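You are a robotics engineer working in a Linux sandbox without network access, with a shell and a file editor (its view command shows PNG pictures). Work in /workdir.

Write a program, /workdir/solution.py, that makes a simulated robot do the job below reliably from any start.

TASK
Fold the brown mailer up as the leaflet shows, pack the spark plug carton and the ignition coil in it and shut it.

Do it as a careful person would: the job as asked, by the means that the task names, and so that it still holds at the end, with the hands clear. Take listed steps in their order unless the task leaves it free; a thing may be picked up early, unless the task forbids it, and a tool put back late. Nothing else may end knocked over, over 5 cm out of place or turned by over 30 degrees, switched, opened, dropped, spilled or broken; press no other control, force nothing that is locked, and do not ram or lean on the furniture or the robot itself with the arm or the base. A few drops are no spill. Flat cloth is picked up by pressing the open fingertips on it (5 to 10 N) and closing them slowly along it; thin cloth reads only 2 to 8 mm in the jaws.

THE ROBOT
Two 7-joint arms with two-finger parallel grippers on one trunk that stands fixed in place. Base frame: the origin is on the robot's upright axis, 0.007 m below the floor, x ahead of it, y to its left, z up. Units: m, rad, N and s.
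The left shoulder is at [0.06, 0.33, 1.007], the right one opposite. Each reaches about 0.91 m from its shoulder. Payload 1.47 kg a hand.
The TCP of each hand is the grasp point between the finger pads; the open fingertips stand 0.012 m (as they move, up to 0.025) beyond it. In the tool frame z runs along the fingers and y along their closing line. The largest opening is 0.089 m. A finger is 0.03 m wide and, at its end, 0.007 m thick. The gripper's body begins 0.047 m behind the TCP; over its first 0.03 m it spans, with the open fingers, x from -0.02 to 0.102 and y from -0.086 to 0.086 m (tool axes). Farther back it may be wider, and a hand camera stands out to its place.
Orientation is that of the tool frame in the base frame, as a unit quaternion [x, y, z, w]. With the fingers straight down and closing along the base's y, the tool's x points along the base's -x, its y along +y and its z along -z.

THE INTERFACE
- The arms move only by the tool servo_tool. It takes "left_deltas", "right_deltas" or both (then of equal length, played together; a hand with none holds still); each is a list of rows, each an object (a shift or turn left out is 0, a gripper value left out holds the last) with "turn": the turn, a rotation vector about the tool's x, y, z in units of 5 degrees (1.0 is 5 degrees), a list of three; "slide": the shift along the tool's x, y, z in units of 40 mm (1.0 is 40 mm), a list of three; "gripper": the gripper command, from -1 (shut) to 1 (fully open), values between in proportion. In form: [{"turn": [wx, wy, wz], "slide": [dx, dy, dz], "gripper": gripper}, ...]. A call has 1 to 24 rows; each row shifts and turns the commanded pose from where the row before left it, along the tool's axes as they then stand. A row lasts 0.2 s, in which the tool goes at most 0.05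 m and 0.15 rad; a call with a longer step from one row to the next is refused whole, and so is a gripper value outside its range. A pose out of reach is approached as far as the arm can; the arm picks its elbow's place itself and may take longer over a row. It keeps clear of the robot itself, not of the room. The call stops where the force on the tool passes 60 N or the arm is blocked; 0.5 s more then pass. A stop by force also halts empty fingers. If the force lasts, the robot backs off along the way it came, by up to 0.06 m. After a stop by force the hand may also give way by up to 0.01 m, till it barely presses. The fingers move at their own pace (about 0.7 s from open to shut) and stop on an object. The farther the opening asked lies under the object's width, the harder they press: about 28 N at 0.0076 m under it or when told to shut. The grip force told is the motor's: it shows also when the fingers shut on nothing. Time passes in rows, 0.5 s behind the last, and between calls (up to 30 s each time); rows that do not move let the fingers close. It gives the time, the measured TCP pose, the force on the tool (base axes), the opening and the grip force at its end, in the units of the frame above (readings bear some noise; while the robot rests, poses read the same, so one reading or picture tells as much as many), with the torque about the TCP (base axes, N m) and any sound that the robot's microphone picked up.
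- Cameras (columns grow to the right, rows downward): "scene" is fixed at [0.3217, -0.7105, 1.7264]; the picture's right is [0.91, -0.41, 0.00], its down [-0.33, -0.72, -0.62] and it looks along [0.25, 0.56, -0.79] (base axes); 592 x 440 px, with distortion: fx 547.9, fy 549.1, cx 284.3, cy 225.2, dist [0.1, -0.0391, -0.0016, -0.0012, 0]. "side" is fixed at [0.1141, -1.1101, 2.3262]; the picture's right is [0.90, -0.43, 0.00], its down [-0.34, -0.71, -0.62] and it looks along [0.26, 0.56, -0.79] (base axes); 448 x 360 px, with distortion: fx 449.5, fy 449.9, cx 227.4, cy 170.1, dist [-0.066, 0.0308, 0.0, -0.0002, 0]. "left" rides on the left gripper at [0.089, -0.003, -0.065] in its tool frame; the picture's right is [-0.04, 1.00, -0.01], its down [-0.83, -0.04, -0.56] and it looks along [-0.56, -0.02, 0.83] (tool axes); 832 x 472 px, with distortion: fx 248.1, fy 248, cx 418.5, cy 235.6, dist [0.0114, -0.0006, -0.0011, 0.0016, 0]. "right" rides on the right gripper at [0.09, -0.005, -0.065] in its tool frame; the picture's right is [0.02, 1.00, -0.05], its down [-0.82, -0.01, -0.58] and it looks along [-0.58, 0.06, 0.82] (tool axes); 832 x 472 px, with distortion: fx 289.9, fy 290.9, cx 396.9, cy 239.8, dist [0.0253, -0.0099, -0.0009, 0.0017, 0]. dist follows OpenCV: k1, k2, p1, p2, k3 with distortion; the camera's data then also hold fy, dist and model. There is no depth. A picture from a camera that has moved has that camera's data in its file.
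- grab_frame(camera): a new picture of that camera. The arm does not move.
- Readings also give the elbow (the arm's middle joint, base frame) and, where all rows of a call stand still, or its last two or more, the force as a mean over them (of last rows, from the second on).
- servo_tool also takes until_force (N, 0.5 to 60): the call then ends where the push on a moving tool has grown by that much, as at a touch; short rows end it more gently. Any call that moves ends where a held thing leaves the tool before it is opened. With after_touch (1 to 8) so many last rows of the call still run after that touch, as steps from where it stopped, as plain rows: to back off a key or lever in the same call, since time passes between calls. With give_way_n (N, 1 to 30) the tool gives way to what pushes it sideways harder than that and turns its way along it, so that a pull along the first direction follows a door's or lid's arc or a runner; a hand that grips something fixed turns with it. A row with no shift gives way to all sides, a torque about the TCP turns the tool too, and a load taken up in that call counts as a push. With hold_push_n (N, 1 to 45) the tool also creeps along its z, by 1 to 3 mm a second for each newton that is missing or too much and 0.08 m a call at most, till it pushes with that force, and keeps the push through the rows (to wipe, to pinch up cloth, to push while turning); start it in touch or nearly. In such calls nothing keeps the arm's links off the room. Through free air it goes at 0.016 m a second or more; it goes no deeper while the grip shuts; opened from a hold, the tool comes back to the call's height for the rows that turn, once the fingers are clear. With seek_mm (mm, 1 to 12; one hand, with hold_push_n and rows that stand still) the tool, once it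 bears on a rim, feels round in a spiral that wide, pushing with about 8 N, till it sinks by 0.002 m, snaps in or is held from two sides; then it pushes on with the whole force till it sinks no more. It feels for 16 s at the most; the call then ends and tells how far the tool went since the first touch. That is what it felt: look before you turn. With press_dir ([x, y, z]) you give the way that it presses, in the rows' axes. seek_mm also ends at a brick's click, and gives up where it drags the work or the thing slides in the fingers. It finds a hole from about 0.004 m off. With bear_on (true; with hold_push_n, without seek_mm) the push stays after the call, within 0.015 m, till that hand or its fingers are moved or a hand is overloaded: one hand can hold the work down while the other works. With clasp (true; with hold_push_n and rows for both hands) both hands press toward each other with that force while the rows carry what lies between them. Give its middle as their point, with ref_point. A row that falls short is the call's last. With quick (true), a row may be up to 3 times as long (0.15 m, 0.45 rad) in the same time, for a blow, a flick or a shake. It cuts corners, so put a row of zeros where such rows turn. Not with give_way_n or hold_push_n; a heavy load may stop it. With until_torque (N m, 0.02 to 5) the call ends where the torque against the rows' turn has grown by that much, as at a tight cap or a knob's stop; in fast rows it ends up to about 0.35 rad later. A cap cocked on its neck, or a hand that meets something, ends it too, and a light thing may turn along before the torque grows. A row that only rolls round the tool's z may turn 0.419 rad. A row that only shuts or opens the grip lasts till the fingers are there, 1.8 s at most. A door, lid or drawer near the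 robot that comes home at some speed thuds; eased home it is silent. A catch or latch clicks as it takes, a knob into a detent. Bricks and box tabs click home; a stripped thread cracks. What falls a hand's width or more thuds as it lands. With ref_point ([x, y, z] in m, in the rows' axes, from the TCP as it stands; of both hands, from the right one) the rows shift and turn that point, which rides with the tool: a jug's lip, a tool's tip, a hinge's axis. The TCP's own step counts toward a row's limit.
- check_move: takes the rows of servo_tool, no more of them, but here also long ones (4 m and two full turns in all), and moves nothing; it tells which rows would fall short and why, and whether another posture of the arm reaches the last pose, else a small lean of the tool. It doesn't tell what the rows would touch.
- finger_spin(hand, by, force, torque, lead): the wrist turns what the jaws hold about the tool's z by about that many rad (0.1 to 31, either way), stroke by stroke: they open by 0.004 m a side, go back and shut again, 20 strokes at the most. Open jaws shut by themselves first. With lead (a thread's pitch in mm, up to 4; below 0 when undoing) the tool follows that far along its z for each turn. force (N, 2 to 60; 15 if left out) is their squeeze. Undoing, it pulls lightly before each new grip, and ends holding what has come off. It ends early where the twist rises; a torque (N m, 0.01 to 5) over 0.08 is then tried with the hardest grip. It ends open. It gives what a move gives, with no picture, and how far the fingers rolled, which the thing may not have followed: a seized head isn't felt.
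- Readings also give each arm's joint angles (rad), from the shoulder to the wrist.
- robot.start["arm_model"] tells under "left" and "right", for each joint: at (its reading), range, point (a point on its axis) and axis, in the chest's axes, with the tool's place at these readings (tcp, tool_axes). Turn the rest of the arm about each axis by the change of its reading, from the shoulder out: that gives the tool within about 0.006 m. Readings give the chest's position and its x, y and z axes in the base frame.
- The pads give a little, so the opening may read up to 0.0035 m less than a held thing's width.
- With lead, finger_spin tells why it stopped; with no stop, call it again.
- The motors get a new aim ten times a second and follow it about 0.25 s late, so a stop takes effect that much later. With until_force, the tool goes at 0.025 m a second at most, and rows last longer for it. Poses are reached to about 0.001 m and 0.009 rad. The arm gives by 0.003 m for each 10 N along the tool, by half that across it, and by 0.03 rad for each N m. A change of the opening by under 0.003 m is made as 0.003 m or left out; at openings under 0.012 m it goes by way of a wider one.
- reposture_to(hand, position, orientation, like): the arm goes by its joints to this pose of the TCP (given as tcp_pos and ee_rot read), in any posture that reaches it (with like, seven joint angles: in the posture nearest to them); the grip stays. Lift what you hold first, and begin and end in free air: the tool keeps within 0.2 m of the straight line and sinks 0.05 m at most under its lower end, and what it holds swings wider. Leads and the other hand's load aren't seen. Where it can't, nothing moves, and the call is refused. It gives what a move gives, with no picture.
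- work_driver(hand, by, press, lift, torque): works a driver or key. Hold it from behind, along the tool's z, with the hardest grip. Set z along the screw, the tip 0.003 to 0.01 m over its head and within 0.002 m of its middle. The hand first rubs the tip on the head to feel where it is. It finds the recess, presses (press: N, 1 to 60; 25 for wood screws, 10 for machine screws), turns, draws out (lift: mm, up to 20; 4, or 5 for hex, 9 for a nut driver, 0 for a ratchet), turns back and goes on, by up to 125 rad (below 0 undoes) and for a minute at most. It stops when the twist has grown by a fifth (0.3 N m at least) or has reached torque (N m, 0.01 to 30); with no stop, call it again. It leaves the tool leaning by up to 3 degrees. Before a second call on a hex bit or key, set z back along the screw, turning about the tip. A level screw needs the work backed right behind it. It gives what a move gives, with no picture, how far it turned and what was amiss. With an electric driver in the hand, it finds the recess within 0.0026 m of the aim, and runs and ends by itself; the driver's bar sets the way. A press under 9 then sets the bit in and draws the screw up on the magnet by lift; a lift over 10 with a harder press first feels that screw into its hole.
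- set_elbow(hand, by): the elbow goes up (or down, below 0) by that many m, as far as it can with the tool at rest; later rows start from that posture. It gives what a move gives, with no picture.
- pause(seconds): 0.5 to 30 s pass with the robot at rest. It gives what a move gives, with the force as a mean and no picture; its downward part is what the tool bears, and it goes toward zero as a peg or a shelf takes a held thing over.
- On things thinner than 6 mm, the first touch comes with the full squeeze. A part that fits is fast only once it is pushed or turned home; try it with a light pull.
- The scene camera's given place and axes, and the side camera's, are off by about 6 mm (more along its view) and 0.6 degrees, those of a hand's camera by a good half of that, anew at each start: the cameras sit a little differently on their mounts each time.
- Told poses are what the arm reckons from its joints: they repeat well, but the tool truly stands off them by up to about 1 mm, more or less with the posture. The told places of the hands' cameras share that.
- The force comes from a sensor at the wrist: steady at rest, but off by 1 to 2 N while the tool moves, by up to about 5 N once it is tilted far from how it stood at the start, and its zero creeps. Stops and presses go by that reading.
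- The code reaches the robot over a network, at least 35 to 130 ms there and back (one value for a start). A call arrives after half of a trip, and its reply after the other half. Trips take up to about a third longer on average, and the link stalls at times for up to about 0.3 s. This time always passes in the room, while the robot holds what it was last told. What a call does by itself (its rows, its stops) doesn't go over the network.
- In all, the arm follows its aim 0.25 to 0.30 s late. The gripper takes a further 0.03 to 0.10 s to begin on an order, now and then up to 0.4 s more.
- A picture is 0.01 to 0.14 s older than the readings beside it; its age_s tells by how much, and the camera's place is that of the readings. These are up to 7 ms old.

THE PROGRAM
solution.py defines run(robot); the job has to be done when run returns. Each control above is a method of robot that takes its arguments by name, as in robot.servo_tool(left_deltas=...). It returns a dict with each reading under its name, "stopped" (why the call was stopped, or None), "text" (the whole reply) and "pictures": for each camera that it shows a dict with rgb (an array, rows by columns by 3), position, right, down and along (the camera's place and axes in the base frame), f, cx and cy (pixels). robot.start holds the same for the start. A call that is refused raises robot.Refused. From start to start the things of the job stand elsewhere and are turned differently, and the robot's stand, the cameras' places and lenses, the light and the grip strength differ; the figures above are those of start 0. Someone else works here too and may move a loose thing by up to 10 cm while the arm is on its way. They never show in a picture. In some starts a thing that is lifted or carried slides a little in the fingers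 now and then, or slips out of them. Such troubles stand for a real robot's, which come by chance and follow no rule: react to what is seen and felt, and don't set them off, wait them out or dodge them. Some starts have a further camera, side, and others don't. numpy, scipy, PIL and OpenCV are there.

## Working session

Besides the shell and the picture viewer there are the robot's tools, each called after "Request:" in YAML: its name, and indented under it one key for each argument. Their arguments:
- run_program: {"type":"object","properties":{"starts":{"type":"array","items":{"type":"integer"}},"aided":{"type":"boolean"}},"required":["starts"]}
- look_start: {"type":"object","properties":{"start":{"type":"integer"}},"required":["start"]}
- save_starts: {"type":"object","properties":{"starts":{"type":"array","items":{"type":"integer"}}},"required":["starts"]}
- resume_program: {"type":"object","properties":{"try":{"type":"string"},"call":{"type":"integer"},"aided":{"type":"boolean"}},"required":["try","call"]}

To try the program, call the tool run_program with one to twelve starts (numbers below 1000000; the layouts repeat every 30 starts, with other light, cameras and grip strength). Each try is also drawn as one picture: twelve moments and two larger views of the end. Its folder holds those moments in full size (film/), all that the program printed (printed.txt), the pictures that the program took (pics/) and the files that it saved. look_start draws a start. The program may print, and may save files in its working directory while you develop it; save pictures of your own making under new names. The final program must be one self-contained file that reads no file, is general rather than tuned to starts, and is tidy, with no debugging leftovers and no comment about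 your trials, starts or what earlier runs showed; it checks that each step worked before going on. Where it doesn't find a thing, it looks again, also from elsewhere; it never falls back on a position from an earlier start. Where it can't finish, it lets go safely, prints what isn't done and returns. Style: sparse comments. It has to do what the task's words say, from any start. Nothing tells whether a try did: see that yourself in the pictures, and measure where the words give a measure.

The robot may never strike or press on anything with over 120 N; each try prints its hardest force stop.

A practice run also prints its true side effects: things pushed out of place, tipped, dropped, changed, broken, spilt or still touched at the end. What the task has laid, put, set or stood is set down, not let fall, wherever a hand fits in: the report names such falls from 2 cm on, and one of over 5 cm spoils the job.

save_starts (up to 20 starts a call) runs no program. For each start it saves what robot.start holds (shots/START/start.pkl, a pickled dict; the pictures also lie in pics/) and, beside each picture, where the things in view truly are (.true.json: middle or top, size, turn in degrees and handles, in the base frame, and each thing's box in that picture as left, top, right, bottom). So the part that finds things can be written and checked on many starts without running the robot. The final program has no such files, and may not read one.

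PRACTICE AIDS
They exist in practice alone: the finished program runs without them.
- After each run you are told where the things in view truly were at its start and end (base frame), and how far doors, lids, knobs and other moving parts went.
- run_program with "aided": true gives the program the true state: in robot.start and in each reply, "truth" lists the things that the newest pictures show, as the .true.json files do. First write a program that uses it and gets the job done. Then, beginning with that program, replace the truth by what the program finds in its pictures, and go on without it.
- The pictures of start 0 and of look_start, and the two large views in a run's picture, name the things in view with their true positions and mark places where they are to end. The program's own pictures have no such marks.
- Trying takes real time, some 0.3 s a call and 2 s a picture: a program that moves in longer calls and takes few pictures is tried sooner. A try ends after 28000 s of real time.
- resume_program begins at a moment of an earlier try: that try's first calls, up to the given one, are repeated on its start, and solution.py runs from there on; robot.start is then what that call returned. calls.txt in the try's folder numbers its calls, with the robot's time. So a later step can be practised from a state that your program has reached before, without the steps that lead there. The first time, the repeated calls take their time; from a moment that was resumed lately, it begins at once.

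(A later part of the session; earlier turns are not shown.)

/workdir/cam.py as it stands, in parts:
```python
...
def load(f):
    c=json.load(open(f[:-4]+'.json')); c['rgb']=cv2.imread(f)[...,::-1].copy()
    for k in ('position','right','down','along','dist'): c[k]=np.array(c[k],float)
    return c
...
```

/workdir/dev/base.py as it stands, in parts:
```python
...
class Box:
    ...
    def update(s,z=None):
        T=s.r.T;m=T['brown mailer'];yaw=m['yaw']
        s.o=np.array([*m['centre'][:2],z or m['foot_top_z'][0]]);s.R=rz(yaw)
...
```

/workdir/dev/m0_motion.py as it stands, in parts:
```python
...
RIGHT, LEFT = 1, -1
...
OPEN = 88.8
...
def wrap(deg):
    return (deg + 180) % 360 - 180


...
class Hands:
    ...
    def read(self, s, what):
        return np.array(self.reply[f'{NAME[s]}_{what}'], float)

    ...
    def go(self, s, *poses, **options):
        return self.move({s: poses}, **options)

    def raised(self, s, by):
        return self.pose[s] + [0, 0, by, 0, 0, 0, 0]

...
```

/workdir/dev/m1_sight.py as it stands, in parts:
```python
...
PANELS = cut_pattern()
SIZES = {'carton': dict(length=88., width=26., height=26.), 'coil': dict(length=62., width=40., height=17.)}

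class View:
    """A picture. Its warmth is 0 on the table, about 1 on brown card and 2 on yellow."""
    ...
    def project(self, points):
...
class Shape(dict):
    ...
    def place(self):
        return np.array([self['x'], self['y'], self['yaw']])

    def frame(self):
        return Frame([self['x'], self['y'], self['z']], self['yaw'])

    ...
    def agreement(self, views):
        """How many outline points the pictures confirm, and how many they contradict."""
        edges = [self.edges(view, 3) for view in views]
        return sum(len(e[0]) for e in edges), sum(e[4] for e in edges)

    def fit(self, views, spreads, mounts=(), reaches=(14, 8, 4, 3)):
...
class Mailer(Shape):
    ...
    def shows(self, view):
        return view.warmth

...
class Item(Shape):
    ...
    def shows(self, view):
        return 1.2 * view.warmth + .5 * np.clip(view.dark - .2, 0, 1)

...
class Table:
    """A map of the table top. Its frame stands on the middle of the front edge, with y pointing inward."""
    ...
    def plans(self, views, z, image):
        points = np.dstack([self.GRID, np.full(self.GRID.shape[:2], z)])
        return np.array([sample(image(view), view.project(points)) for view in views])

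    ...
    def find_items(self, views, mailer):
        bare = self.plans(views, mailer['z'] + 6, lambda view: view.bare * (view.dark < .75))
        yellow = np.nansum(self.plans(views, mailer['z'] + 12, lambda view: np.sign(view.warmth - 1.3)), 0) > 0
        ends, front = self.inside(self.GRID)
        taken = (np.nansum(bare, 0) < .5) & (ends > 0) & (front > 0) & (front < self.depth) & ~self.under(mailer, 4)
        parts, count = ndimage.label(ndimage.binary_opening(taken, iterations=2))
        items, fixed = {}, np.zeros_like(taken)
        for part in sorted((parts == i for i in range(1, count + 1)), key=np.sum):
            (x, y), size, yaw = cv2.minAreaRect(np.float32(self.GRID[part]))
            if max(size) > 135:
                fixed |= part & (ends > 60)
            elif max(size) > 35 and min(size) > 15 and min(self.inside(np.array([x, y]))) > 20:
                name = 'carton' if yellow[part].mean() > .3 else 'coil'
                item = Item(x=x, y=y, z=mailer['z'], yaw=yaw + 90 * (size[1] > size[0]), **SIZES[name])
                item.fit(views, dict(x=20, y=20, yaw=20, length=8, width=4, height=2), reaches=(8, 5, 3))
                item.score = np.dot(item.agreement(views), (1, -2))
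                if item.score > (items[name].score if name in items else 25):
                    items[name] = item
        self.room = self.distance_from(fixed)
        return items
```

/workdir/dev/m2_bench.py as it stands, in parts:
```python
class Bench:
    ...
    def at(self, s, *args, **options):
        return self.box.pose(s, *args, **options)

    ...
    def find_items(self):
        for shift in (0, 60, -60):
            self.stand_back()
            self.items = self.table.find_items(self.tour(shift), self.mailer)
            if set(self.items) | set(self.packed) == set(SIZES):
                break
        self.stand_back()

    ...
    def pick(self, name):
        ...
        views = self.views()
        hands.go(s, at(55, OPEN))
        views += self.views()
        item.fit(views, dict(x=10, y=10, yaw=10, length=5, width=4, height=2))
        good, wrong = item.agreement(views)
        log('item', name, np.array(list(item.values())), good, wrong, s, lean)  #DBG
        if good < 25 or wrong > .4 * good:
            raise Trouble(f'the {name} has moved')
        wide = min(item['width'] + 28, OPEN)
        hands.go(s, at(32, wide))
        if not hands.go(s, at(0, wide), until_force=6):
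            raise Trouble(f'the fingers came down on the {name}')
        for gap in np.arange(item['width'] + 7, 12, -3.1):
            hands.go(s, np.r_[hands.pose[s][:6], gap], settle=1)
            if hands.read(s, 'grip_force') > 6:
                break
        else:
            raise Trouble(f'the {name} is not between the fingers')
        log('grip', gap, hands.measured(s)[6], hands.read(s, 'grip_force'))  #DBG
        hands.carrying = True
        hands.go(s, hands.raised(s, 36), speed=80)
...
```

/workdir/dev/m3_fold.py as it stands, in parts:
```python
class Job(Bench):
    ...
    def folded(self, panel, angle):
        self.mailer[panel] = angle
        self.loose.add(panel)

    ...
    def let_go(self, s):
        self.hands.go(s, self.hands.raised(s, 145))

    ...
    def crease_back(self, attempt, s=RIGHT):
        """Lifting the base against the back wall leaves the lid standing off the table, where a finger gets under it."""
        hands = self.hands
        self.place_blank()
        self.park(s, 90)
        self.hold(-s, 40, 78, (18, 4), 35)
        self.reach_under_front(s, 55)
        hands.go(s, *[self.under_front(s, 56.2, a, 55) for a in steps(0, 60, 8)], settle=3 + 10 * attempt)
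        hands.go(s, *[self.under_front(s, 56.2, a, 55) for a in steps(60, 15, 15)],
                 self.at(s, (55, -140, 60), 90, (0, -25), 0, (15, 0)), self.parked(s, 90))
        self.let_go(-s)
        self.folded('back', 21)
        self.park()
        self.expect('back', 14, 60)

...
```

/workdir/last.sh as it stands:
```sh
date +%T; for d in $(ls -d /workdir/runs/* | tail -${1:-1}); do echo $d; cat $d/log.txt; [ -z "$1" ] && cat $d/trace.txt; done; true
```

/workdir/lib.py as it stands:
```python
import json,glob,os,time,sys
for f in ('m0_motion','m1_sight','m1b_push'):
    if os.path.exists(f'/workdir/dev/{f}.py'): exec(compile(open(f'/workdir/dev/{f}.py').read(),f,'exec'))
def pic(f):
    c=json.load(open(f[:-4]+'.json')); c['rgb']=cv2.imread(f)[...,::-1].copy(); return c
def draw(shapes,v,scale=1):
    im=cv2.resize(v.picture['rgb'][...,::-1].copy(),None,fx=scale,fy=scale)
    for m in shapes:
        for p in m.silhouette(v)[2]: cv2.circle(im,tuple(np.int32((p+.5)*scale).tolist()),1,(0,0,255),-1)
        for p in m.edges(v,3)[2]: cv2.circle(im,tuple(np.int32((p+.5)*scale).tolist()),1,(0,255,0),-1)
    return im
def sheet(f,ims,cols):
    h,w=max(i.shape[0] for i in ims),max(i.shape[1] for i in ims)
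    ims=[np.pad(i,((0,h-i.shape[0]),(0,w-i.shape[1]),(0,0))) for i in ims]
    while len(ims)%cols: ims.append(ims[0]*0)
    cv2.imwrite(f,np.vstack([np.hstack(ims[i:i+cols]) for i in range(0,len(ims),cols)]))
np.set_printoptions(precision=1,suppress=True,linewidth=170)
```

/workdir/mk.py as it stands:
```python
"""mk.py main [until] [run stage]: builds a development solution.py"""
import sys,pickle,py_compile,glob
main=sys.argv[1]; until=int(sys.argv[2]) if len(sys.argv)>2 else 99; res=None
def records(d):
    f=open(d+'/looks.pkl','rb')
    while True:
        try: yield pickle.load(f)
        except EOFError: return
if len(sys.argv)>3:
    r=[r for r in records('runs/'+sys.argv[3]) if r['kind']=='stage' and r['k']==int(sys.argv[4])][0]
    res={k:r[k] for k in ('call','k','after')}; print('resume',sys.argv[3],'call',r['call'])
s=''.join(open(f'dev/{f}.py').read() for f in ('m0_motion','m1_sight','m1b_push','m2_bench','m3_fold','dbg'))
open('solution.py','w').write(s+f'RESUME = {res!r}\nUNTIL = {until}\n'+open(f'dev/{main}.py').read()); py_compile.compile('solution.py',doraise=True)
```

Request:
run_program:
  starts: [0,1,22]
  aided: true

```text
start 0: the program ran to its end; ended at 603 s after 335 calls; force stops 0; side effects: none; picture: runs/041_start0/film.png
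truly, at the start (base frame, m): brown mailer middle [0.604, -0.085, 0.748], turned -70.0 degrees; spark plug carton middle [0.578, 0.23, 0.761], turned 85.0 degrees; brown mailer inside top [0.608, -0.084, 0.749], turned -70.0 degrees; ignition coil middle [0.575, -0.403, 0.757], turned -80.0 degrees; brown mailer left inner wall middle [0.543, 0.08, 0.748], turned to 0.0 degrees (shut 90.0, open 0.0); brown mailer left wall top middle [0.553, 0.053, 0.748], turned to 0.0 degrees (shut 90.0, open 0.0); brown mailer left front ear middle [0.488, -0.009, 0.748], turned to -0.0 degrees (shut 90.0, open 0.0); brown mailer left outer wall middle [0.563, 0.024, 0.748], turned to -0.0 degrees (shut 90.0, open 0.0); brown mailer left back ear middle [0.642, 0.047, 0.748], turned to 0.0 degrees (shut 90.0, open 0.0); brown mailer front wall middle [0.526, -0.114, 0.748], turned to 0.0 degrees (shut 90.0, open 0.0); brown mailer left lid wing middle [0.726, 0.066, 0.748], turned to 0.0 degrees (shut 90.0, open 0.0); brown mailer back wall middle [0.682, -0.056, 0.748], turned to -0.0 degrees (shut 90.0, open 0.0)
truly, at the end (base frame, m): brown mailer middle [0.508, -0.058, 0.77], turned -87.0 degrees; spark plug carton middle [0.546, 0.31, 0.761], turned 90.0 degrees; brown mailer inside top [0.512, -0.058, 0.77], turned -87.0 degrees; ignition coil middle [0.575, -0.403, 0.757], turned -80.0 degrees; brown mailer left inner wall middle [0.498, 0.118, 0.771], turned to 0.0 degrees (shut 90.0, open 0.0); brown mailer right inner wall middle [0.518, -0.234, 0.771], turned to -0.1 degrees (shut 90.0, open 0.0); brown mailer left wall top middle [0.499, 0.089, 0.771], turned to 0.0 degrees (shut 90.0, open 0.0); brown mailer right wall top middle [0.517, -0.205, 0.771],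 turned to -0.1 degrees (shut 90.0, open 0.0); brown mailer right front ear middle [0.439, -0.174, 0.802], turned to 0.0 degrees (shut 90.0, open 0.0); brown mailer left front ear middle [0.426, 0.049, 0.802], turned to 0.0 degrees (shut 90.0, open 0.0); brown mailer left outer wall middle [0.501, 0.059, 0.77], turned to 0.7 degrees (shut 90.0, open 0.0); brown mailer right outer wall middle [0.515, -0.175, 0.77], turned to 0.7 degrees (shut 90.0, open 0.0); brown mailer left back ear middle [0.579, 0.058, 0.748], turned to 0.6 degrees (shut 90.0, open 0.0); brown mailer right back ear middle [0.592, -0.165, 0.748], turned to 0.0 degrees (shut 90.0, open 0.0); brown mailer front wall middle [0.431, -0.063, 0.803], turned to 1.3 degrees (shut 90.0, open 0.0); brown mailer left lid wing middle [0.664, 0.051, 0.748], turned to 0.1 degrees (shut 90.0, open 0.0)
truly, parts that move: brown mailer left inner wall turns from 90 (shut) to 0 (open) degrees: 0 at the start, 0 to 0 on the way, 0 at the end; brown mailer left wall top turns from 90 (shut) to 0 (open) degrees: 0 at the start, 0 to 0 on the way, 0 at the end; brown mailer left front ear turns from 90 (shut) to 0 (open) degrees: -0 at the start, -0 to -0 on the way, 0 at the end; brown mailer left outer wall turns from 90 (shut) to 0 (open) degrees: -0 at the start, -0 to 0.8 on the way, 0.7 at the end; brown mailer left back ear turns from 90 (shut) to 0 (open) degrees: 0 at the start, 0 to 0.6 on the way, 0.6 at the end; brown mailer front wall turns from 90 (shut) to 0 (open) degrees: 0 at the start, -1.9 to 6.2 on the way, 1.3 at the end; brown mailer left lid wing turns from 90 (shut) to 0 (open) degrees: 0 at the start, 0 to 0.1 on the way, 0.1 at the end; brown mailer back wall turns from 90 (shut) to 0 (open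) degrees: -0 at the start, -0 to 57.6 on the way, 22.8 at the end

start 1: the program ran to its end; ended at 172 s after 115 calls; force stops 0; side effects: none; picture: runs/041_start1/film.png
truly, at the start (base frame, m): brown mailer middle [0.454, 0.03, 0.741], turned -32.0 degrees; spark plug carton middle [0.59, -0.321, 0.753], turned 149.0 degrees; brown mailer inside top [0.457, 0.033, 0.742], turned -32.0 degrees; ignition coil middle [0.445, 0.311, 0.751], turned -36.0 degrees; brown mailer left lid wing middle [0.46, 0.224, 0.741], turned to 0.0 degrees (shut 90.0, open 0.0); brown mailer left back ear middle [0.404, 0.159, 0.741], turned to 0.0 degrees (shut 90.0, open 0.0); brown mailer left wall top middle [0.33, 0.109, 0.741], turned to -0.0 degrees (shut 90.0, open 0.0); brown mailer left inner wall middle [0.305, 0.124, 0.741], turned to -0.0 degrees (shut 90.0, open 0.0); brown mailer left outer wall middle [0.356, 0.092, 0.741], turned to -0.0 degrees (shut 90.0, open 0.0); brown mailer lid middle [0.543, 0.17, 0.741], turned to -0.0 degrees (shut 90.0, open 0.0); brown mailer back wall middle [0.499, 0.1, 0.741], turned to -0.0 degrees (shut 90.0, open 0.0); brown mailer tuck flap middle [0.585, 0.236, 0.741], turned to -0.0 degrees (shut 90.0, open 0.0); brown mailer left front ear middle [0.316, 0.02, 0.741], turned to -0.0 degrees (shut 90.0, open 0.0); brown mailer right lid wing middle [0.628, 0.118, 0.741], turned to 0.0 degrees (shut 90.0, open 0.0); brown mailer right back ear middle [0.592, 0.039, 0.741], turned to 0.0 degrees (shut 90.0, open 0.0); brown mailer front wall middle [0.41, -0.04, 0.741], turned to 0.0 degrees (shut 90.0, open 0.0)
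truly, at the end (base frame, m): brown mailer middle [0.406, -0.01, 0.764], turned -88.0 degrees; spark plug carton middle [0.463, -0.331, 0.753], turned 150.0 degrees; brown mailer inside top [0.41, -0.01, 0.763], turned -88.0 degrees; ignition coil middle [0.445, 0.311, 0.751], turned -36.0 degrees; brown mailer right inner wall middle [0.413, -0.186, 0.765], turned to -0.0 degrees (shut 90.0, open 0.0); brown mailer left inner wall middle [0.4, 0.167, 0.765], turned to -0.0 degrees (shut 90.0, open 0.0); brown mailer right wall top middle [0.411, -0.157, 0.764], turned to -0.0 degrees (shut 90.0, open 0.0); brown mailer left wall top middle [0.401, 0.137, 0.765], turned to -0.0 degrees (shut 90.0, open 0.0); brown mailer right front ear middle [0.335, -0.124, 0.798], turned to 0.0 degrees (shut 90.0, open 0.0); brown mailer left front ear middle [0.328, 0.099, 0.798], turned to 0.0 degrees (shut 90.0, open 0.0); brown mailer right outer wall middle [0.41, -0.127, 0.764], turned to 0.7 degrees (shut 90.0, open 0.0); brown mailer left outer wall middle [0.402, 0.107, 0.764], turned to 0.8 degrees (shut 90.0, open 0.0); brown mailer right back ear middle [0.487, -0.118, 0.741], turned to 0.0 degrees (shut 90.0, open 0.0); brown mailer left back ear middle [0.479, 0.104, 0.741], turned to 0.7 degrees (shut 90.0, open 0.0); brown mailer front wall middle [0.33, -0.013, 0.798], turned to 1.3 degrees (shut 90.0, open 0.0); brown mailer right lid wing middle [0.572, -0.104, 0.741], turned to 0.0 degrees (shut 90.0, open 0.0)
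truly, parts that move: brown mailer left lid wing turns from 90 (shut) to 0 (open) degrees: 0 at the start, 0 to 0.1 on the way, 0.1 at the end; brown mailer left back ear turns from 90 (shut) to 0 (open) degrees: 0 at the start, 0 to 0.7 on the way, 0.7 at the end; brown mailer left wall top turns from 90 (shut) to 0 (open) degrees: -0 at the start, -0 to -0 on the way, -0 at the end; brown mailer left inner wall turns from 90 (shut) to 0 (open) degrees: -0 at the start, -0 to -0 on the way, -0 at the end; brown mailer left outer wall turns from 90 (shut) to 0 (open) degrees: -0 at the start, -0 to 0.8 on the way, 0.8 at the end; brown mailer lid turns from 90 (shut) to 0 (open) degrees: -0 at the start, -0 to -0 on the way, 0 at the end; brown mailer back wall turns from 90 (shut) to 0 (open) degrees: -0 at the start, -0 to 57.7 on the way, 24 at the end; brown mailer tuck flap turns from 90 (shut) to 0 (open) degrees: -0 at the start, -0 to -0 on the way, 0 at the end

start 22: the program ran to its end; ended at 275 s after 186 calls; force stops 0; side effects: none; picture: runs/041_start22/film.png
truly, at the start (base frame, m): brown mailer middle [0.642, -0.104, 0.734], turned 136.0 degrees; spark plug carton middle [0.599, -0.414, 0.746], turned 169.0 degrees; brown mailer inside top [0.639, -0.106, 0.735], turned 136.0 degrees; ignition coil middle [0.651, 0.161, 0.744], turned 88.0 degrees; brown mailer tuck flap middle [0.473, -0.28, 0.734], turned to -0.0 degrees (shut 90.0, open 0.0); brown mailer lid middle [0.527, -0.223, 0.734], turned to -0.0 degrees (shut 90.0, open 0.0); brown mailer right lid wing middle [0.454, -0.155, 0.734], turned to 0.0 degrees (shut 90.0, open 0.0); brown mailer left lid wing middle [0.598, -0.293, 0.734], turned to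 0.0 degrees (shut 90.0, open 0.0); brown mailer back wall middle [0.584, -0.164, 0.734], turned to -0.0 degrees (shut 90.0, open 0.0); brown mailer right inner wall middle [0.515, 0.019, 0.734], turned to 0.0 degrees (shut 90.0, open 0.0); brown mailer right back ear middle [0.505, -0.085, 0.734], turned to 0.0 degrees (shut 90.0, open 0.0); brown mailer left back ear middle [0.665, -0.24, 0.734], turned to 0.0 degrees (shut 90.0, open 0.0); brown mailer right wall top middle [0.536, -0.002, 0.734], turned to 0.0 degrees (shut 90.0, open 0.0); brown mailer right outer wall middle [0.558, -0.022, 0.734], turned to -0.0 degrees (shut 90.0, open 0.0); brown mailer right front ear middle [0.619, 0.033, 0.734], turned to -0.0 degrees (shut 90.0, open 0.0); brown mailer left outer wall middle [0.726, -0.185, 0.734], turned to -0.0 degrees (shut 90.0, open 0.0)
truly, at the end (base frame, m): brown mailer middle [0.527, -0.125, 0.756], turned -100.0 degrees; spark plug carton middle [0.522, -0.512, 0.746], turned 165.0 degrees; ignition coil middle [0.64, 0.255, 0.744], turned 31.0 degrees; brown mailer left inner wall middle [0.559, 0.049, 0.757], turned to -0.0 degrees (shut 90.0, open 0.0); brown mailer right inner wall middle [0.497, -0.299, 0.756], turned to -0.1 degrees (shut 90.0, open 0.0); brown mailer left wall top middle [0.554, 0.02, 0.756], turned to 0.0 degrees (shut 90.0, open 0.0); brown mailer right wall top middle [0.502, -0.27, 0.756], turned to -0.1 degrees (shut 90.0, open 0.0); brown mailer right front ear middle [0.434, -0.221, 0.788], turned to 0.0 degrees (shut 90.0, open 0.0); brown mailer left front ear middle [0.473, -0.002, 0.788], turned to 0.3 degrees (shut 90.0, open 0.0); brown mailer left outer wall middle [0.548, -0.01, 0.756], turned to 0.7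 degrees (shut 90.0, open 0.0); brown mailer right outer wall middle [0.507, -0.24, 0.756], turned to 0.7 degrees (shut 90.0, open 0.0); brown mailer left back ear middle [0.623, -0.029, 0.734], turned to 0.5 degrees (shut 90.0, open 0.0); brown mailer right back ear middle [0.584, -0.248, 0.734], turned to 0.0 degrees (shut 90.0, open 0.0); brown mailer front wall middle [0.452, -0.112, 0.788], turned to 1.3 degrees (shut 90.0, open 0.0); brown mailer left lid wing middle [0.705, -0.055, 0.734], turned to 0.1 degrees (shut 90.0, open 0.0); brown mailer right lid wing middle [0.67, -0.252, 0.734], turned to 0.0 degrees (shut 90.0, open 0.0)
truly, parts that move: brown mailer tuck flap turns from 90 (shut) to 0 (open) degrees: -0 at the start, -0 to -0 on the way, 0 at the end; brown mailer lid turns from 90 (shut) to 0 (open) degrees: -0 at the start, -0 to -0 on the way, 0 at the end; brown mailer right lid wing turns from 90 (shut) to 0 (open) degrees: 0 at the start, 0 to 0 on the way, 0 at the end; brown mailer left lid wing turns from 90 (shut) to 0 (open) degrees: 0 at the start, 0 to 0.1 on the way, 0.1 at the end; brown mailer back wall turns from 90 (shut) to 0 (open) degrees: -0 at the start, -0 to 57.3 on the way, 22.8 at the end; brown mailer right inner wall turns from 90 (shut) to 0 (open) degrees: 0 at the start, -0.2 to 0 on the way, -0.1 at the end; brown mailer right back ear turns from 90 (shut) to 0 (open) degrees: 0 at the start, 0 to 0 on the way, 0 at the end; brown mailer left back ear turns from 90 (shut) to 0 (open) degrees: 0 at the start, 0 to 0.5 on the way, 0.5 at the end
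```

```bash
cd /workdir && sh last.sh 3 | cut -c1-200
```

```text
09:17:43
/workdir/runs/041_start0
STAGE 0 find the mailer call 0 t 0.0
table 746.9 seen 746.9
table 747.8 seen 746.9
STAGE 1 crease the back wall call 28 t 47.5
   look 0 453/0 32 off [-0.7, 0.6, -0.6] -0.3  
   look 0 457/0 76 off [-0.5, 0.4, -0.6] -0.3  
plan [(np.int64(-1), [-172.0, 52.5], [583.0, -132.0, -44.0])] 3
item carton [578.5, 228.5, 747.4, 85.1, 96.1, 30.1, 26.4] 70 15 -1 (10, 0)
grip 24.7 27.6 7.7
   look 0 454/0 100 off [-0.5, 0.4, -0.6] -0.3  
   look 0 454/0 144 off [-0.3, 0.4, -0.6] -0.3  
plan [(np.int64(-1), [-172.0, 52.5], [582.0, -132.0, -44.0])] 3
   look 0 354/0 149 off [-0.0, 0.1, -0.6] -0.3  
   look 5 420/1 156 off [-0.3, 0.5, -0.6] -0.2  
   look 0 419/0 200 off [-0.6, 0.4, -0.6] -0.2  
plan [(np.int64(1), [203.5, 0.0], [493.0, -11.0, -62.0])] 2
   look 1 286/0 205 off [-1.0, 1.4, -0.6] -0.2  
   look 6 332/0 212 off [-0.4, 0.5, -0.6] -0.3  
   look 0 336/0 256 off [-0.6, 0.4, -0.6] -0.3  
plan [(np.int64(-1), [-125, 179], [494.0, -55.0, -88.0])] 1
   look 1 250/0 261 off [-0.2, -0.1, -0.6] -0.2  
   look 11 348/0 268 off [-0.1, 0.2, -0.6] -0.0  
   look 0 349/0 312 off [-0.1, 0.4, -0.6] -0.1  
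plan [] 0
   look 1 223/0 317 off [-0.7, 0.5, -0.6] -0.0  
   look 1 189/0 322 off [-0.6, 0.5, -0.6] 0.0  
FAILED the mailer is not seen where it should be
   failed 335 off [-0.4, 5.5, 21.4] 0.0 23 
/workdir/runs/041_start1
STAGE 0 find the mailer call 0 t 0.0
table 739.6 seen 740.0
table 739.0 seen 740.0
STAGE 1 crease the back wall call 28 t 48.0
   look 0 323/0 32 off [-1.3, 0.2, 0.5] 0.3  
plan [(np.int64(1), [172.0, 52.5], [394.0, 13.0, -69.0])] 2
item carton [589.8, -320.4, 739.3, 149.0, 88.5, 26.9, 25.9] 126 0 1 (10, 0)
grip 21.5 25.6 12.1
   look 0 321/0 56 off [-1.4, 0.2, 0.5] 0.3  
plan [(np.int64(1), [172.0, 52.5], [394.0, 13.0, -69.0])] 2
   look 2 251/0 61 off [-0.2, 0.6, 0.5] 0.5  
   look 12 269/0 68 off [0.0, 0.1, 0.5] -0.2  
plan [(np.int64(-1), [-125, 179], [390.0, -2.0, -92.0])] 2
   look 1 201/0 73 off [-0.9, 0.3, 0.5] -0.2  
   look 15 278/0 80 off [-1.0, -0.2, 0.5] -0.3  
plan [(np.int64(1), [48.0, -110.6], [402.0, -10.0, -88.0])] 1
   look 0 138/0 85 off [-0.8, 0.1, 0.5] -0.3  
   look 1 311/0 92 off [-0.5, 0.2, 0.5] 0.1  
plan [] 0
   look 2 210/0 97 off [-0.3, 1.5, 0.5] -0.1  
   look 1 135/0 102 off [0.8, 1.0, 0.5] 0.0  
FAILED the mailer is not seen where it should be
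   failed 115 off [0.9, 6.0, 23.5] 0.0 24 
/workdir/runs/041_start22
STAGE 0 find the mailer call 0 t 0.0
table 732.7 seen 737.1
table 732.8 seen 737.1
STAGE 1 crease the back wall call 28 t 45.8
   look 1 368/0 32 off [-0.8, 0.9, 0.1] -0.2  
plan [(np.int64(-1), [172.0, -52.5], [600.0, -147.0, -190.0])] 4
item coil [647.4, 158.4, 732.7, 88.9, 58.3, 36.8, 15.7] 83 9 -1 (10, 0)
grip 40.7 43.9 16.1
   look 0 367/0 55 off [-0.8, 0.8, 0.1] -0.2  
plan [(np.int64(-1), [172.0, -52.5], [600.0, -147.0, -190.0])] 4
item carton [598.8, -413.6, 732.7, 169.2, 93.1, 28.1, 26.2] 96 4 1 (10, 0)
grip 22.7 26.8 9.5
   look 0 368/0 79 off [-0.5, 0.6, 0.1] -0.2  
plan [(np.int64(-1), [172.0, -52.5], [600.0, -147.0, -190.0])] 4
   look 0 245/0 84 off [-0.7, 0.8, 0.1] -0.2  
   look 7 319/0 91 off [0.2, 1.2, 0.1] -0.4  
plan [(np.int64(1), [172.0, -52.5], [559.0, -197.0, -156.0])] 3
   look 1 157/0 96 off [-0.5, 0.9, 0.1] -0.6  
   look 12 316/0 103 off [0.5, 1.5, 0.1] 0.2  
plan [(np.int64(1), [-104.0, 206.7], [488.0, -163.0, -133.0])] 2
item carton [578.8, -493.8, 732.7, 345.2, 92.3, 27.9, 26.4] 99 1 1 (10, 0)
grip 22.5 26.8 11.6
   look 0 320/0 127 off [0.3, 1.6, 0.1] 0.2  
plan [(np.int64(1), [-104.0, 206.7], [488.0, -163.0, -133.0])] 2
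   look 1 194/1 132 off [1.0, 2.4, 0.1] 0.2  
   look 12 271/0 139 off [0.0, 0.6, 0.1] 0.2  
plan [(np.int64(1), [125, 179], [497.0, -113.0, -106.0])] 2
   look 1 163/2 144 off [-0.3, -0.2, 0.1] 0.3  
   look 14 319/0 151 off [0.1, 0.5, 0.1] -0.3  
plan [(np.int64(1), [172.0, -52.5], [518.0, -126.0, -99.0])] 1
   look 1 160/0 156 off [0.7, 0.8, 0.1] -0.0  
   look 6 337/0 163 off [-0.0, 0.9, 0.1] -0.4  
plan [] 0
   look 1 199/0 168 off [-0.4, 1.0, 0.1] -0.3  
   look 2 149/0 173 off [0.1, -0.2, 0.1] -0.1  
FAILED the mailer is not seen where it should be
   failed 186 off [0.1, 4.9, 22.1] 0.9 23 
```

```bash
cd /workdir && ls runs/041_start0/pics | head -20; ls runs/041_start0/pics | wc -l; head -24 runs/041_start0/trace.txt | cut -c1-150; cat >> lib.py <<'E'
import pickle
def records(d):
    f=open(f'/workdir/runs/{d}/looks.pkl','rb'); out=[]
    while True:
        try: out.append(pickle.load(f))
        except EOFError: return out
def files(d): return sorted(f for f in glob.glob(f'/workdir/runs/{d}/pics/*.png') if '/000_' not in f)
def views_of(fs,st): return [View(pic(f),np.array(st['mounts'][RIGHT if 'right' in f else LEFT])) for f in fs]
def mailer_of(st):
    m=Mailer(); m.update(st['mailer']); return m
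E
python3 - <<'E'
from lib import *
d='041_start0'; R=records(d); st=R[1]['after']; V=views_of(files(d)[:6],st); m=mailer_of(st)
tb=Table(V,m); it=tb.find_items(V,m); print(it)
sheet('/tmp/m.png',[draw([m,*it.values()],v,.8) for v in V],2)
E
```

```text
000_left.json
000_left.png
000_right.json
000_right.png
000_scene.json
000_scene.png
000_side.json
000_side.png
007_right.json
007_right.png
008_left.json
008_left.png
012_right.json
012_right.png
013_left.json
013_left.png
017_right.json
017_right.png
018_left.json
018_left.png
288
1 5.9 r tip 539.7 -149.8 990.3 | err -0.3 0.2 0.3 -0 0 -0 | F -0.1 0.0 0.1 | w 88.8 | q 0.3 0.1 0.1 1.8 -0.0 1.2 -2.2 | el -0.30  R
2 8.3 r tip 539.7 -150.1 990.3 | err -0.3 -0.1 0.3 -0 0 -0 | F -0.2 0.0 0.0 | w 0.0 | q 0.3 0.1 0.1 1.8 -0.0 1.3 -2.2 | el -0.30  
3 9.8 l tip 540.6 149.9 989.8 | err 0.6 -0.1 -0.2 0 0 -0 | F -0.3 -0.2 0.1 | w 88.8 | q 0.8 0.1 -0.5 1.8 0.1 1.2 -2.3 | el 0.28  R
4 12.1 l tip 539.7 150.0 989.9 | err -0.3 -0.0 -0.1 0 0 -0 | F -0.2 0.1 0.2 | w 0.0 | q 0.8 0.1 -0.5 1.8 0.1 1.3 -2.3 | el 0.29  
7 16.1 r tip 530.1 -149.9 990.0 | err 0.1 0.1 0.0 -0 -0 -0 | F 0.2 0.0 0.1 | w 0.0 | q 0.4 0.1 -0.0 1.8 0.0 1.3 0.4 | el -0.30  R
8 19.9 l tip 530.3 150.1 989.6 | err 0.3 0.1 -0.4 0 -0 -0 | F -0.3 -0.1 0.2 | w 0.0 | q 1.1 0.1 -0.8 1.8 0.1 1.3 0.3 | el 0.28  R
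11 22.7 r tip 560.2 -150.3 990.2 | err 0.2 -0.3 0.2 -0 -0 -0 | F -0.2 -0.2 0.3 | w 0.0 | q 0.3 0.2 0.0 1.7 0.0 1.3 1.9 | el -0.29  R
12 25.4 l tip 560.2 150.6 990.0 | err 0.2 0.6 0.0 0 0 -0 | F -0.4 0.0 0.2 | w 0.0 | q 0.6 0.2 -0.3 1.7 0.1 1.3 1.9 | el 0.28  R
15 31.5 r tip 131.5 -155.2 150.2 | err 0.4 -0.7 0.2 0 0 0 | F -0.2 0.2 0.3 | w 0.0 | q 0.2 -0.0 -0.0 2.2 0.0 1.0 0.1 | el -0.32  R
16 32.7 r tip 131.1 -154.5 70.2 | err 0.0 0.0 0.2 0 0 0 | F -0.2 0.2 0.3 | w 0.0 | q 0.2 0.1 -0.0 2.3 0.0 0.7 0.1 | el -0.32  
19 34.0 r tip 130.8 -154.7 14.4 | err -0.3 -0.2 0.4 0 0 0 | F -0.1 0.1 0.2 | w 0.0 | q 0.2 0.2 -0.0 2.3 0.0 0.6 0.1 | el -0.31  
20 36.5 r tip 131.0 -154.6 -0.1 | err -0.1 -0.1 13.9 0 0 0 | F 0.1 -0.1 0.2 | w 0.0 | q 0.2 0.3 -0.0 2.3 0.0 0.5 0.1 | el -0.31 STOP 
21 38.2 r tip 131.3 -155.9 179.5 | err 0.1 -1.3 -0.5 0 -0 -0 | F -0.0 -0.1 0.2 | w 0.0 | q 0.2 -0.1 -0.0 2.2 0.0 1.0 0.1 | el -0.33  
22 40.8 l tip -304.9 -9.4 150.1 | err -0.2 0.3 0.1 -0 -0 0 | F -0.2 0.1 0.5 | w 0.0 | q 0.5 -0.0 -0.2 2.2 -0.0 1.0 0.3 | el 0.32  R
23 42.0 l tip -304.7 -9.9 69.7 | err -0.1 -0.1 -0.3 0 0 0 | F -0.2 -0.2 0.4 | w 0.0 | q 0.5 0.1 -0.2 2.3 0.0 0.7 0.3 | el 0.30  
26 43.4 l tip -304.6 -9.3 13.3 | err 0.1 0.5 -0.7 0 0 0 | F -0.2 -0.0 0.6 | w 0.0 | q 0.5 0.3 -0.2 2.3 0.1 0.6 0.2 | el 0.28  
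27 45.8 l tip -304.7 -9.0 0.6 | err -0.0 0.8 14.6 0 -0 -0 | F -0.3 -0.2 0.9 | w 0.0 | q 0.5 0.3 -0.2 2.3 0.1 0.5 0.2 | el 0.28 STOP 
28 47.5 l tip -304.7 -10.4 180.0 | err -0.0 -0.6 0.0 0 -0 -0 | F -0.1 -0.2 0.3 | w 0.0 | q 0.5 -0.1 -0.2 2.1 -0.0 1.0 0.3 | el 0.32  
29 50.3 r tip 216.1 -126.5 200.1 | err 0.3 0.0 -0.3 -0 0 -0 | F -0.1 0.1 0.1 | w 0.0 | q 0.1 0.1 -0.1 1.9 0.1 1.1 1.4 | el -0.33  R
30 52.6 l tip -353.8 62.8 200.6 | err -0.3 -0.1 0.2 0 -0 0 | F -0.3 -0.4 0.1 | w 0.0 | q 1.5 0.3 -1.5 2.0 0.4 1.2 1.4 | el 0.24  R
33 57.9 r tip 37.8 -81.9 242.4 | err -0.3 0.1 -0.3 -0 0 -0 | F -0.2 0.1 0.1 | w 0.0 | q 0.2 0.1 0.1 1.8 -0.0 1.3 -2.2 | el -0.30  R
34 62.8 l tip -242.9 21.9 242.3 | err 0.4 -0.3 -0.4 0 0 -0 | F -0.4 -0.1 0.0 | w 0.0 | q 0.4 0.1 -0.1 1.8 0.0 1.3 -2.3 | el 0.30  R
37 66.8 r tip 34.6 -91.0 242.6 | err 0.0 0.3 -0.1 0 -0 -0 | F -0.1 0.0 0.1 | w 0.0 | q 0.3 0.1 0.0 1.8 -0.0 1.3 0.4 | el -0.30  R
38 70.6 l tip -246.6 12.8 242.5 | err 0.2 -0.0 -0.2 -0 0 0 | F -0.3 -0.1 0.2 | w 0.0 | q 0.5 0.1 -0.1 1.8 0.0 1.3 0.4 | el 0.30  R
{'carton': {'x': np.float64(578.1410496778653), 'y': np.float64(228.7197645688026), 'z': np.float64(747.3564819274663), 'yaw': np.float64(85.34676935649199), 'length': np.float64(96.15045332513237), 'width': np.float64(31.560456078247476), 'height': np.float64(27.62787004031838)}}
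```

View /tmp/m.png

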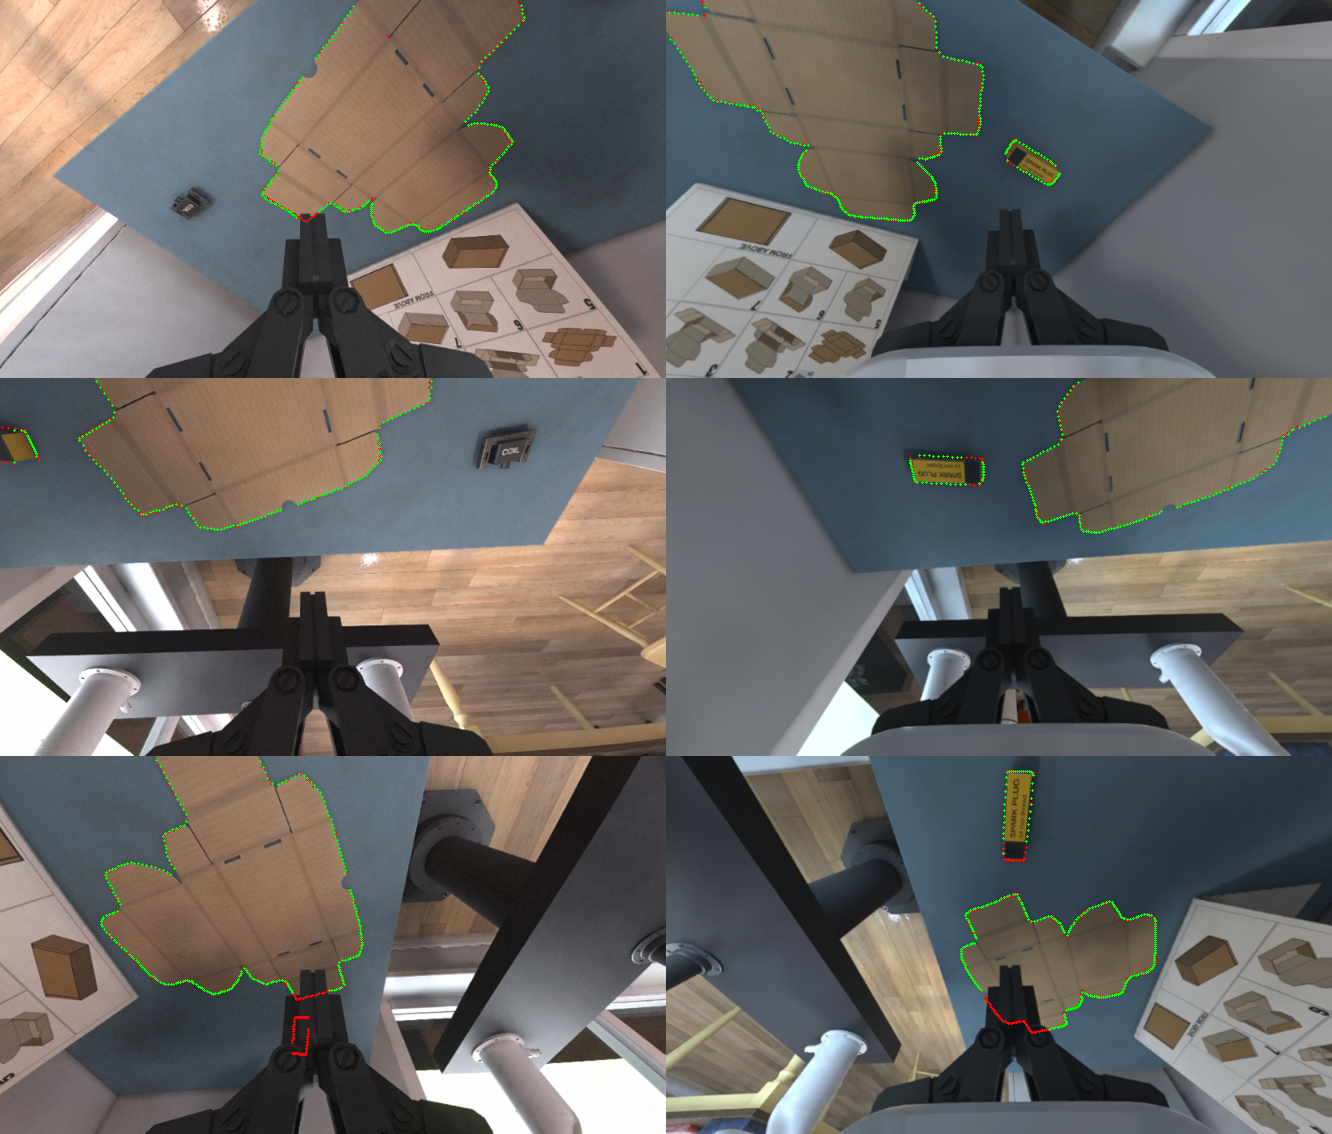

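```bash
cd /workdir && python3 - <<'E'
from lib import *
d='041_start0'; R=records(d); st=R[1]['after']; V=views_of(files(d)[:6],st); m=mailer_of(st)
tb=Table(V,m)
bare = tb.plans(V, m['z'] + 6, lambda view: view.bare * (view.dark < .75))
im=cv2.cvtColor(np.uint8(np.nansum(bare,0)*50),cv2.COLOR_GRAY2BGR)[120:520,100:400]
it=Item(x=575.,y=-403.,z=m['z'],yaw=-80.,**SIZES['coil']); it.fit(V, dict(x=20, y=20, yaw=20, length=8, width=4, height=2), reaches=(8, 5, 3)); print(it,it.agreement(V))
ims=[im]
for v in (V[0],V[2]):
    c=np.int32(v.project(it.frame().origin[None])[0]); cr=lambda a,k=1:a[(c[1]-50)*k:(c[1]+50)*k,(c[0]-50)*k:(c[0]+50)*k]
    ims+=[cr(draw([it],v,3),3)]+[cv2.cvtColor(cv2.resize(np.uint8(np.clip(cr(a)*200,0,255)),None,fx=3,fy=3),cv2.COLOR_GRAY2BGR) for a in (it.shows(v),v.bare)]
    print(np.percentile(cr(v.warmth),[5,50,80,90,95]).round(2)*10,np.percentile(cr(v.dark),[5,50,80,90,95])*10)
sheet('/tmp/m.png',ims,4)
E
```

```text
{'x': np.float64(574.2044475651647), 'y': np.float64(-405.688732149688), 'z': np.float64(747.3564819274663), 'yaw': np.float64(-80.25264227507265), 'length': np.float64(46.035605886243175), 'width': np.float64(39.975582333254835), 'height': np.float64(15.97278566849357)} (49, np.int64(36))
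[-0.4 -0.2 -0.   1.2  3.3] [-3.  -2.  -1.3  2.8  5. ]
[-0.3  0.   2.6  4.   4.9] [-1.1  0.2  5.3  6.8  8.7]
```

View /tmp/m.png

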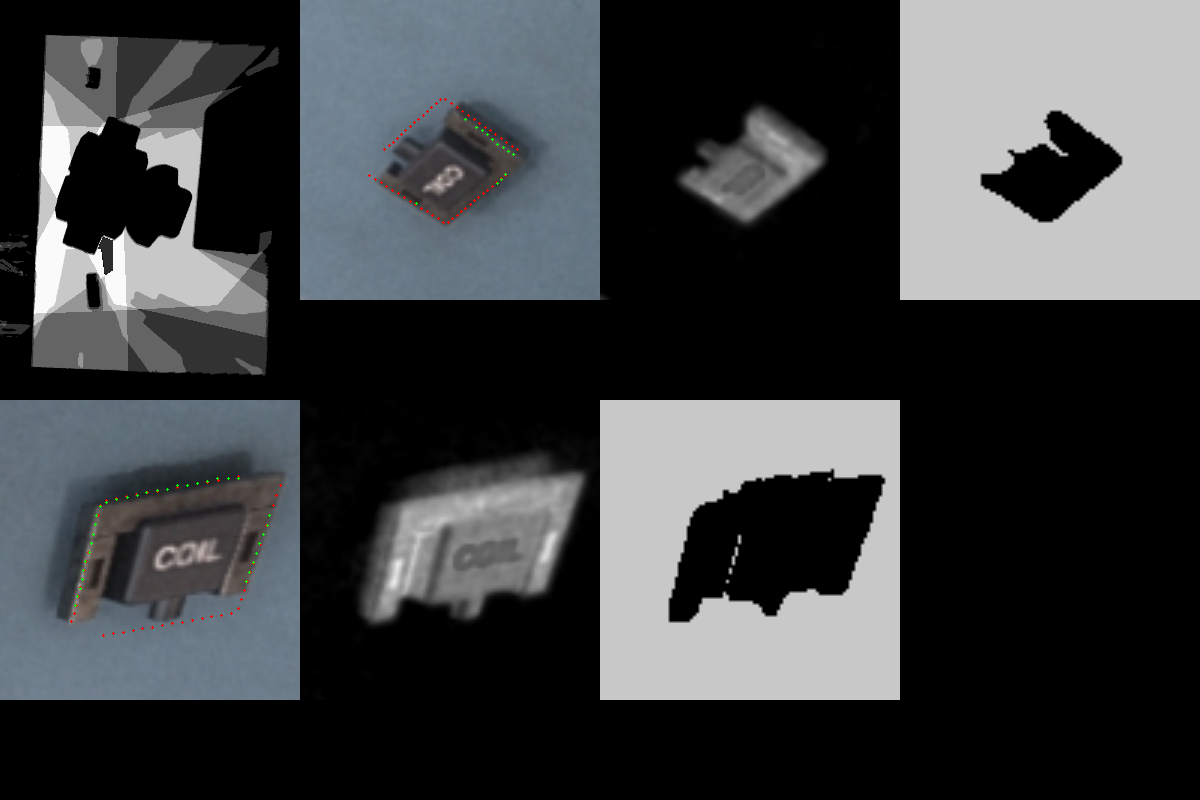

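```bash
cd /workdir && python3 - <<'E'
p='/workdir/dev/m1_sight.py'; s=open(p).read()
s=s.replace("return 1.2 * view.warmth + .5 * np.clip(view.dark - .2, 0, 1)","return 2.2 * view.warmth + .6 * np.clip(view.dark - .25, 0, 1)")
s=s.replace("'coil': dict(length=62., width=40., height=17.)","'coil': dict(length=60., width=35., height=14.)")
s=s.replace("item.score = np.dot(item.agreement(views), (1, -2))","item.score = np.dot(item.agreement(views), (1, -1))")
s=s.replace("(items[name].score if name in items else 25)","(items[name].score if name in items else 15)")
open(p,'w').write(s)
p='/workdir/dev/m2_bench.py'; s=open(p).read()
s=s.replace("        wide = min(item['width'] + 28, OPEN)\n","        width = item['width'] + 14 * (name == 'coil')\n        wide = min(width + 26, OPEN)\n")
s=s.replace("np.arange(item['width'] + 7, 12, -3.1)","np.arange(width + 3, 12, -3.1)")
open(p,'w').write(s)
p='/workdir/dev/m3_fold.py'; s=open(p).read()
s=s.replace('''        self.let_go(-s)
        self.folded('back', 21)
''','''        hands.go(-s, hands.raised(-s, 60), *[self.at(-s, (45, 14, z), 0, (14, 0), 0, (14, 0)) for z in (60, 30)])
        hands.go(-s, hands.raised(-s, -26), speed=40)
        self.let_go(-s)
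        self.folded('back', 21)
''')
open(p,'w').write(s)
E
cat > t_items.py <<'E'
from lib import *
for d in sys.argv[1:]:
    R=records(d); st=R[1]['after']; V=views_of(files(d)[:6],st); m=mailer_of(st); T=R[1]['truth']
    tb=Table(V,m); it=tb.find_items(V,m)
    print(d,[(n[:3],np.round(np.r_[i.place()[:2]-np.array(T[k]['centre'][:2])*1000,wrap(2*(i['yaw']-T[k]['yaw']))/2,i['length'],i['width'],i['height'],i.agreement(V)]).astype(int).tolist()) for n,i in it.items() for k in T if k.endswith(n)])
E
python3 t_items.py 041_start0 041_start1 041_start22; python3 mk.py x_all
```

```text
041_start0 [('coi', [4, -2, -1, 52, 33, 14, 112, 8]), ('car', [0, -1, 1, 97, 33, 27, 165, 21])]
041_start1 [('coi', [2, 5, -1, 57, 32, 14, 161, 4]), ('car', [-1, 0, 0, 89, 29, 25, 128, 4])]
041_start22 [('coi', [-4, 2, 0, 58, 38, 16, 172, 19]), ('car', [-2, 2, 0, 91, 30, 27, 86, 2])]
```

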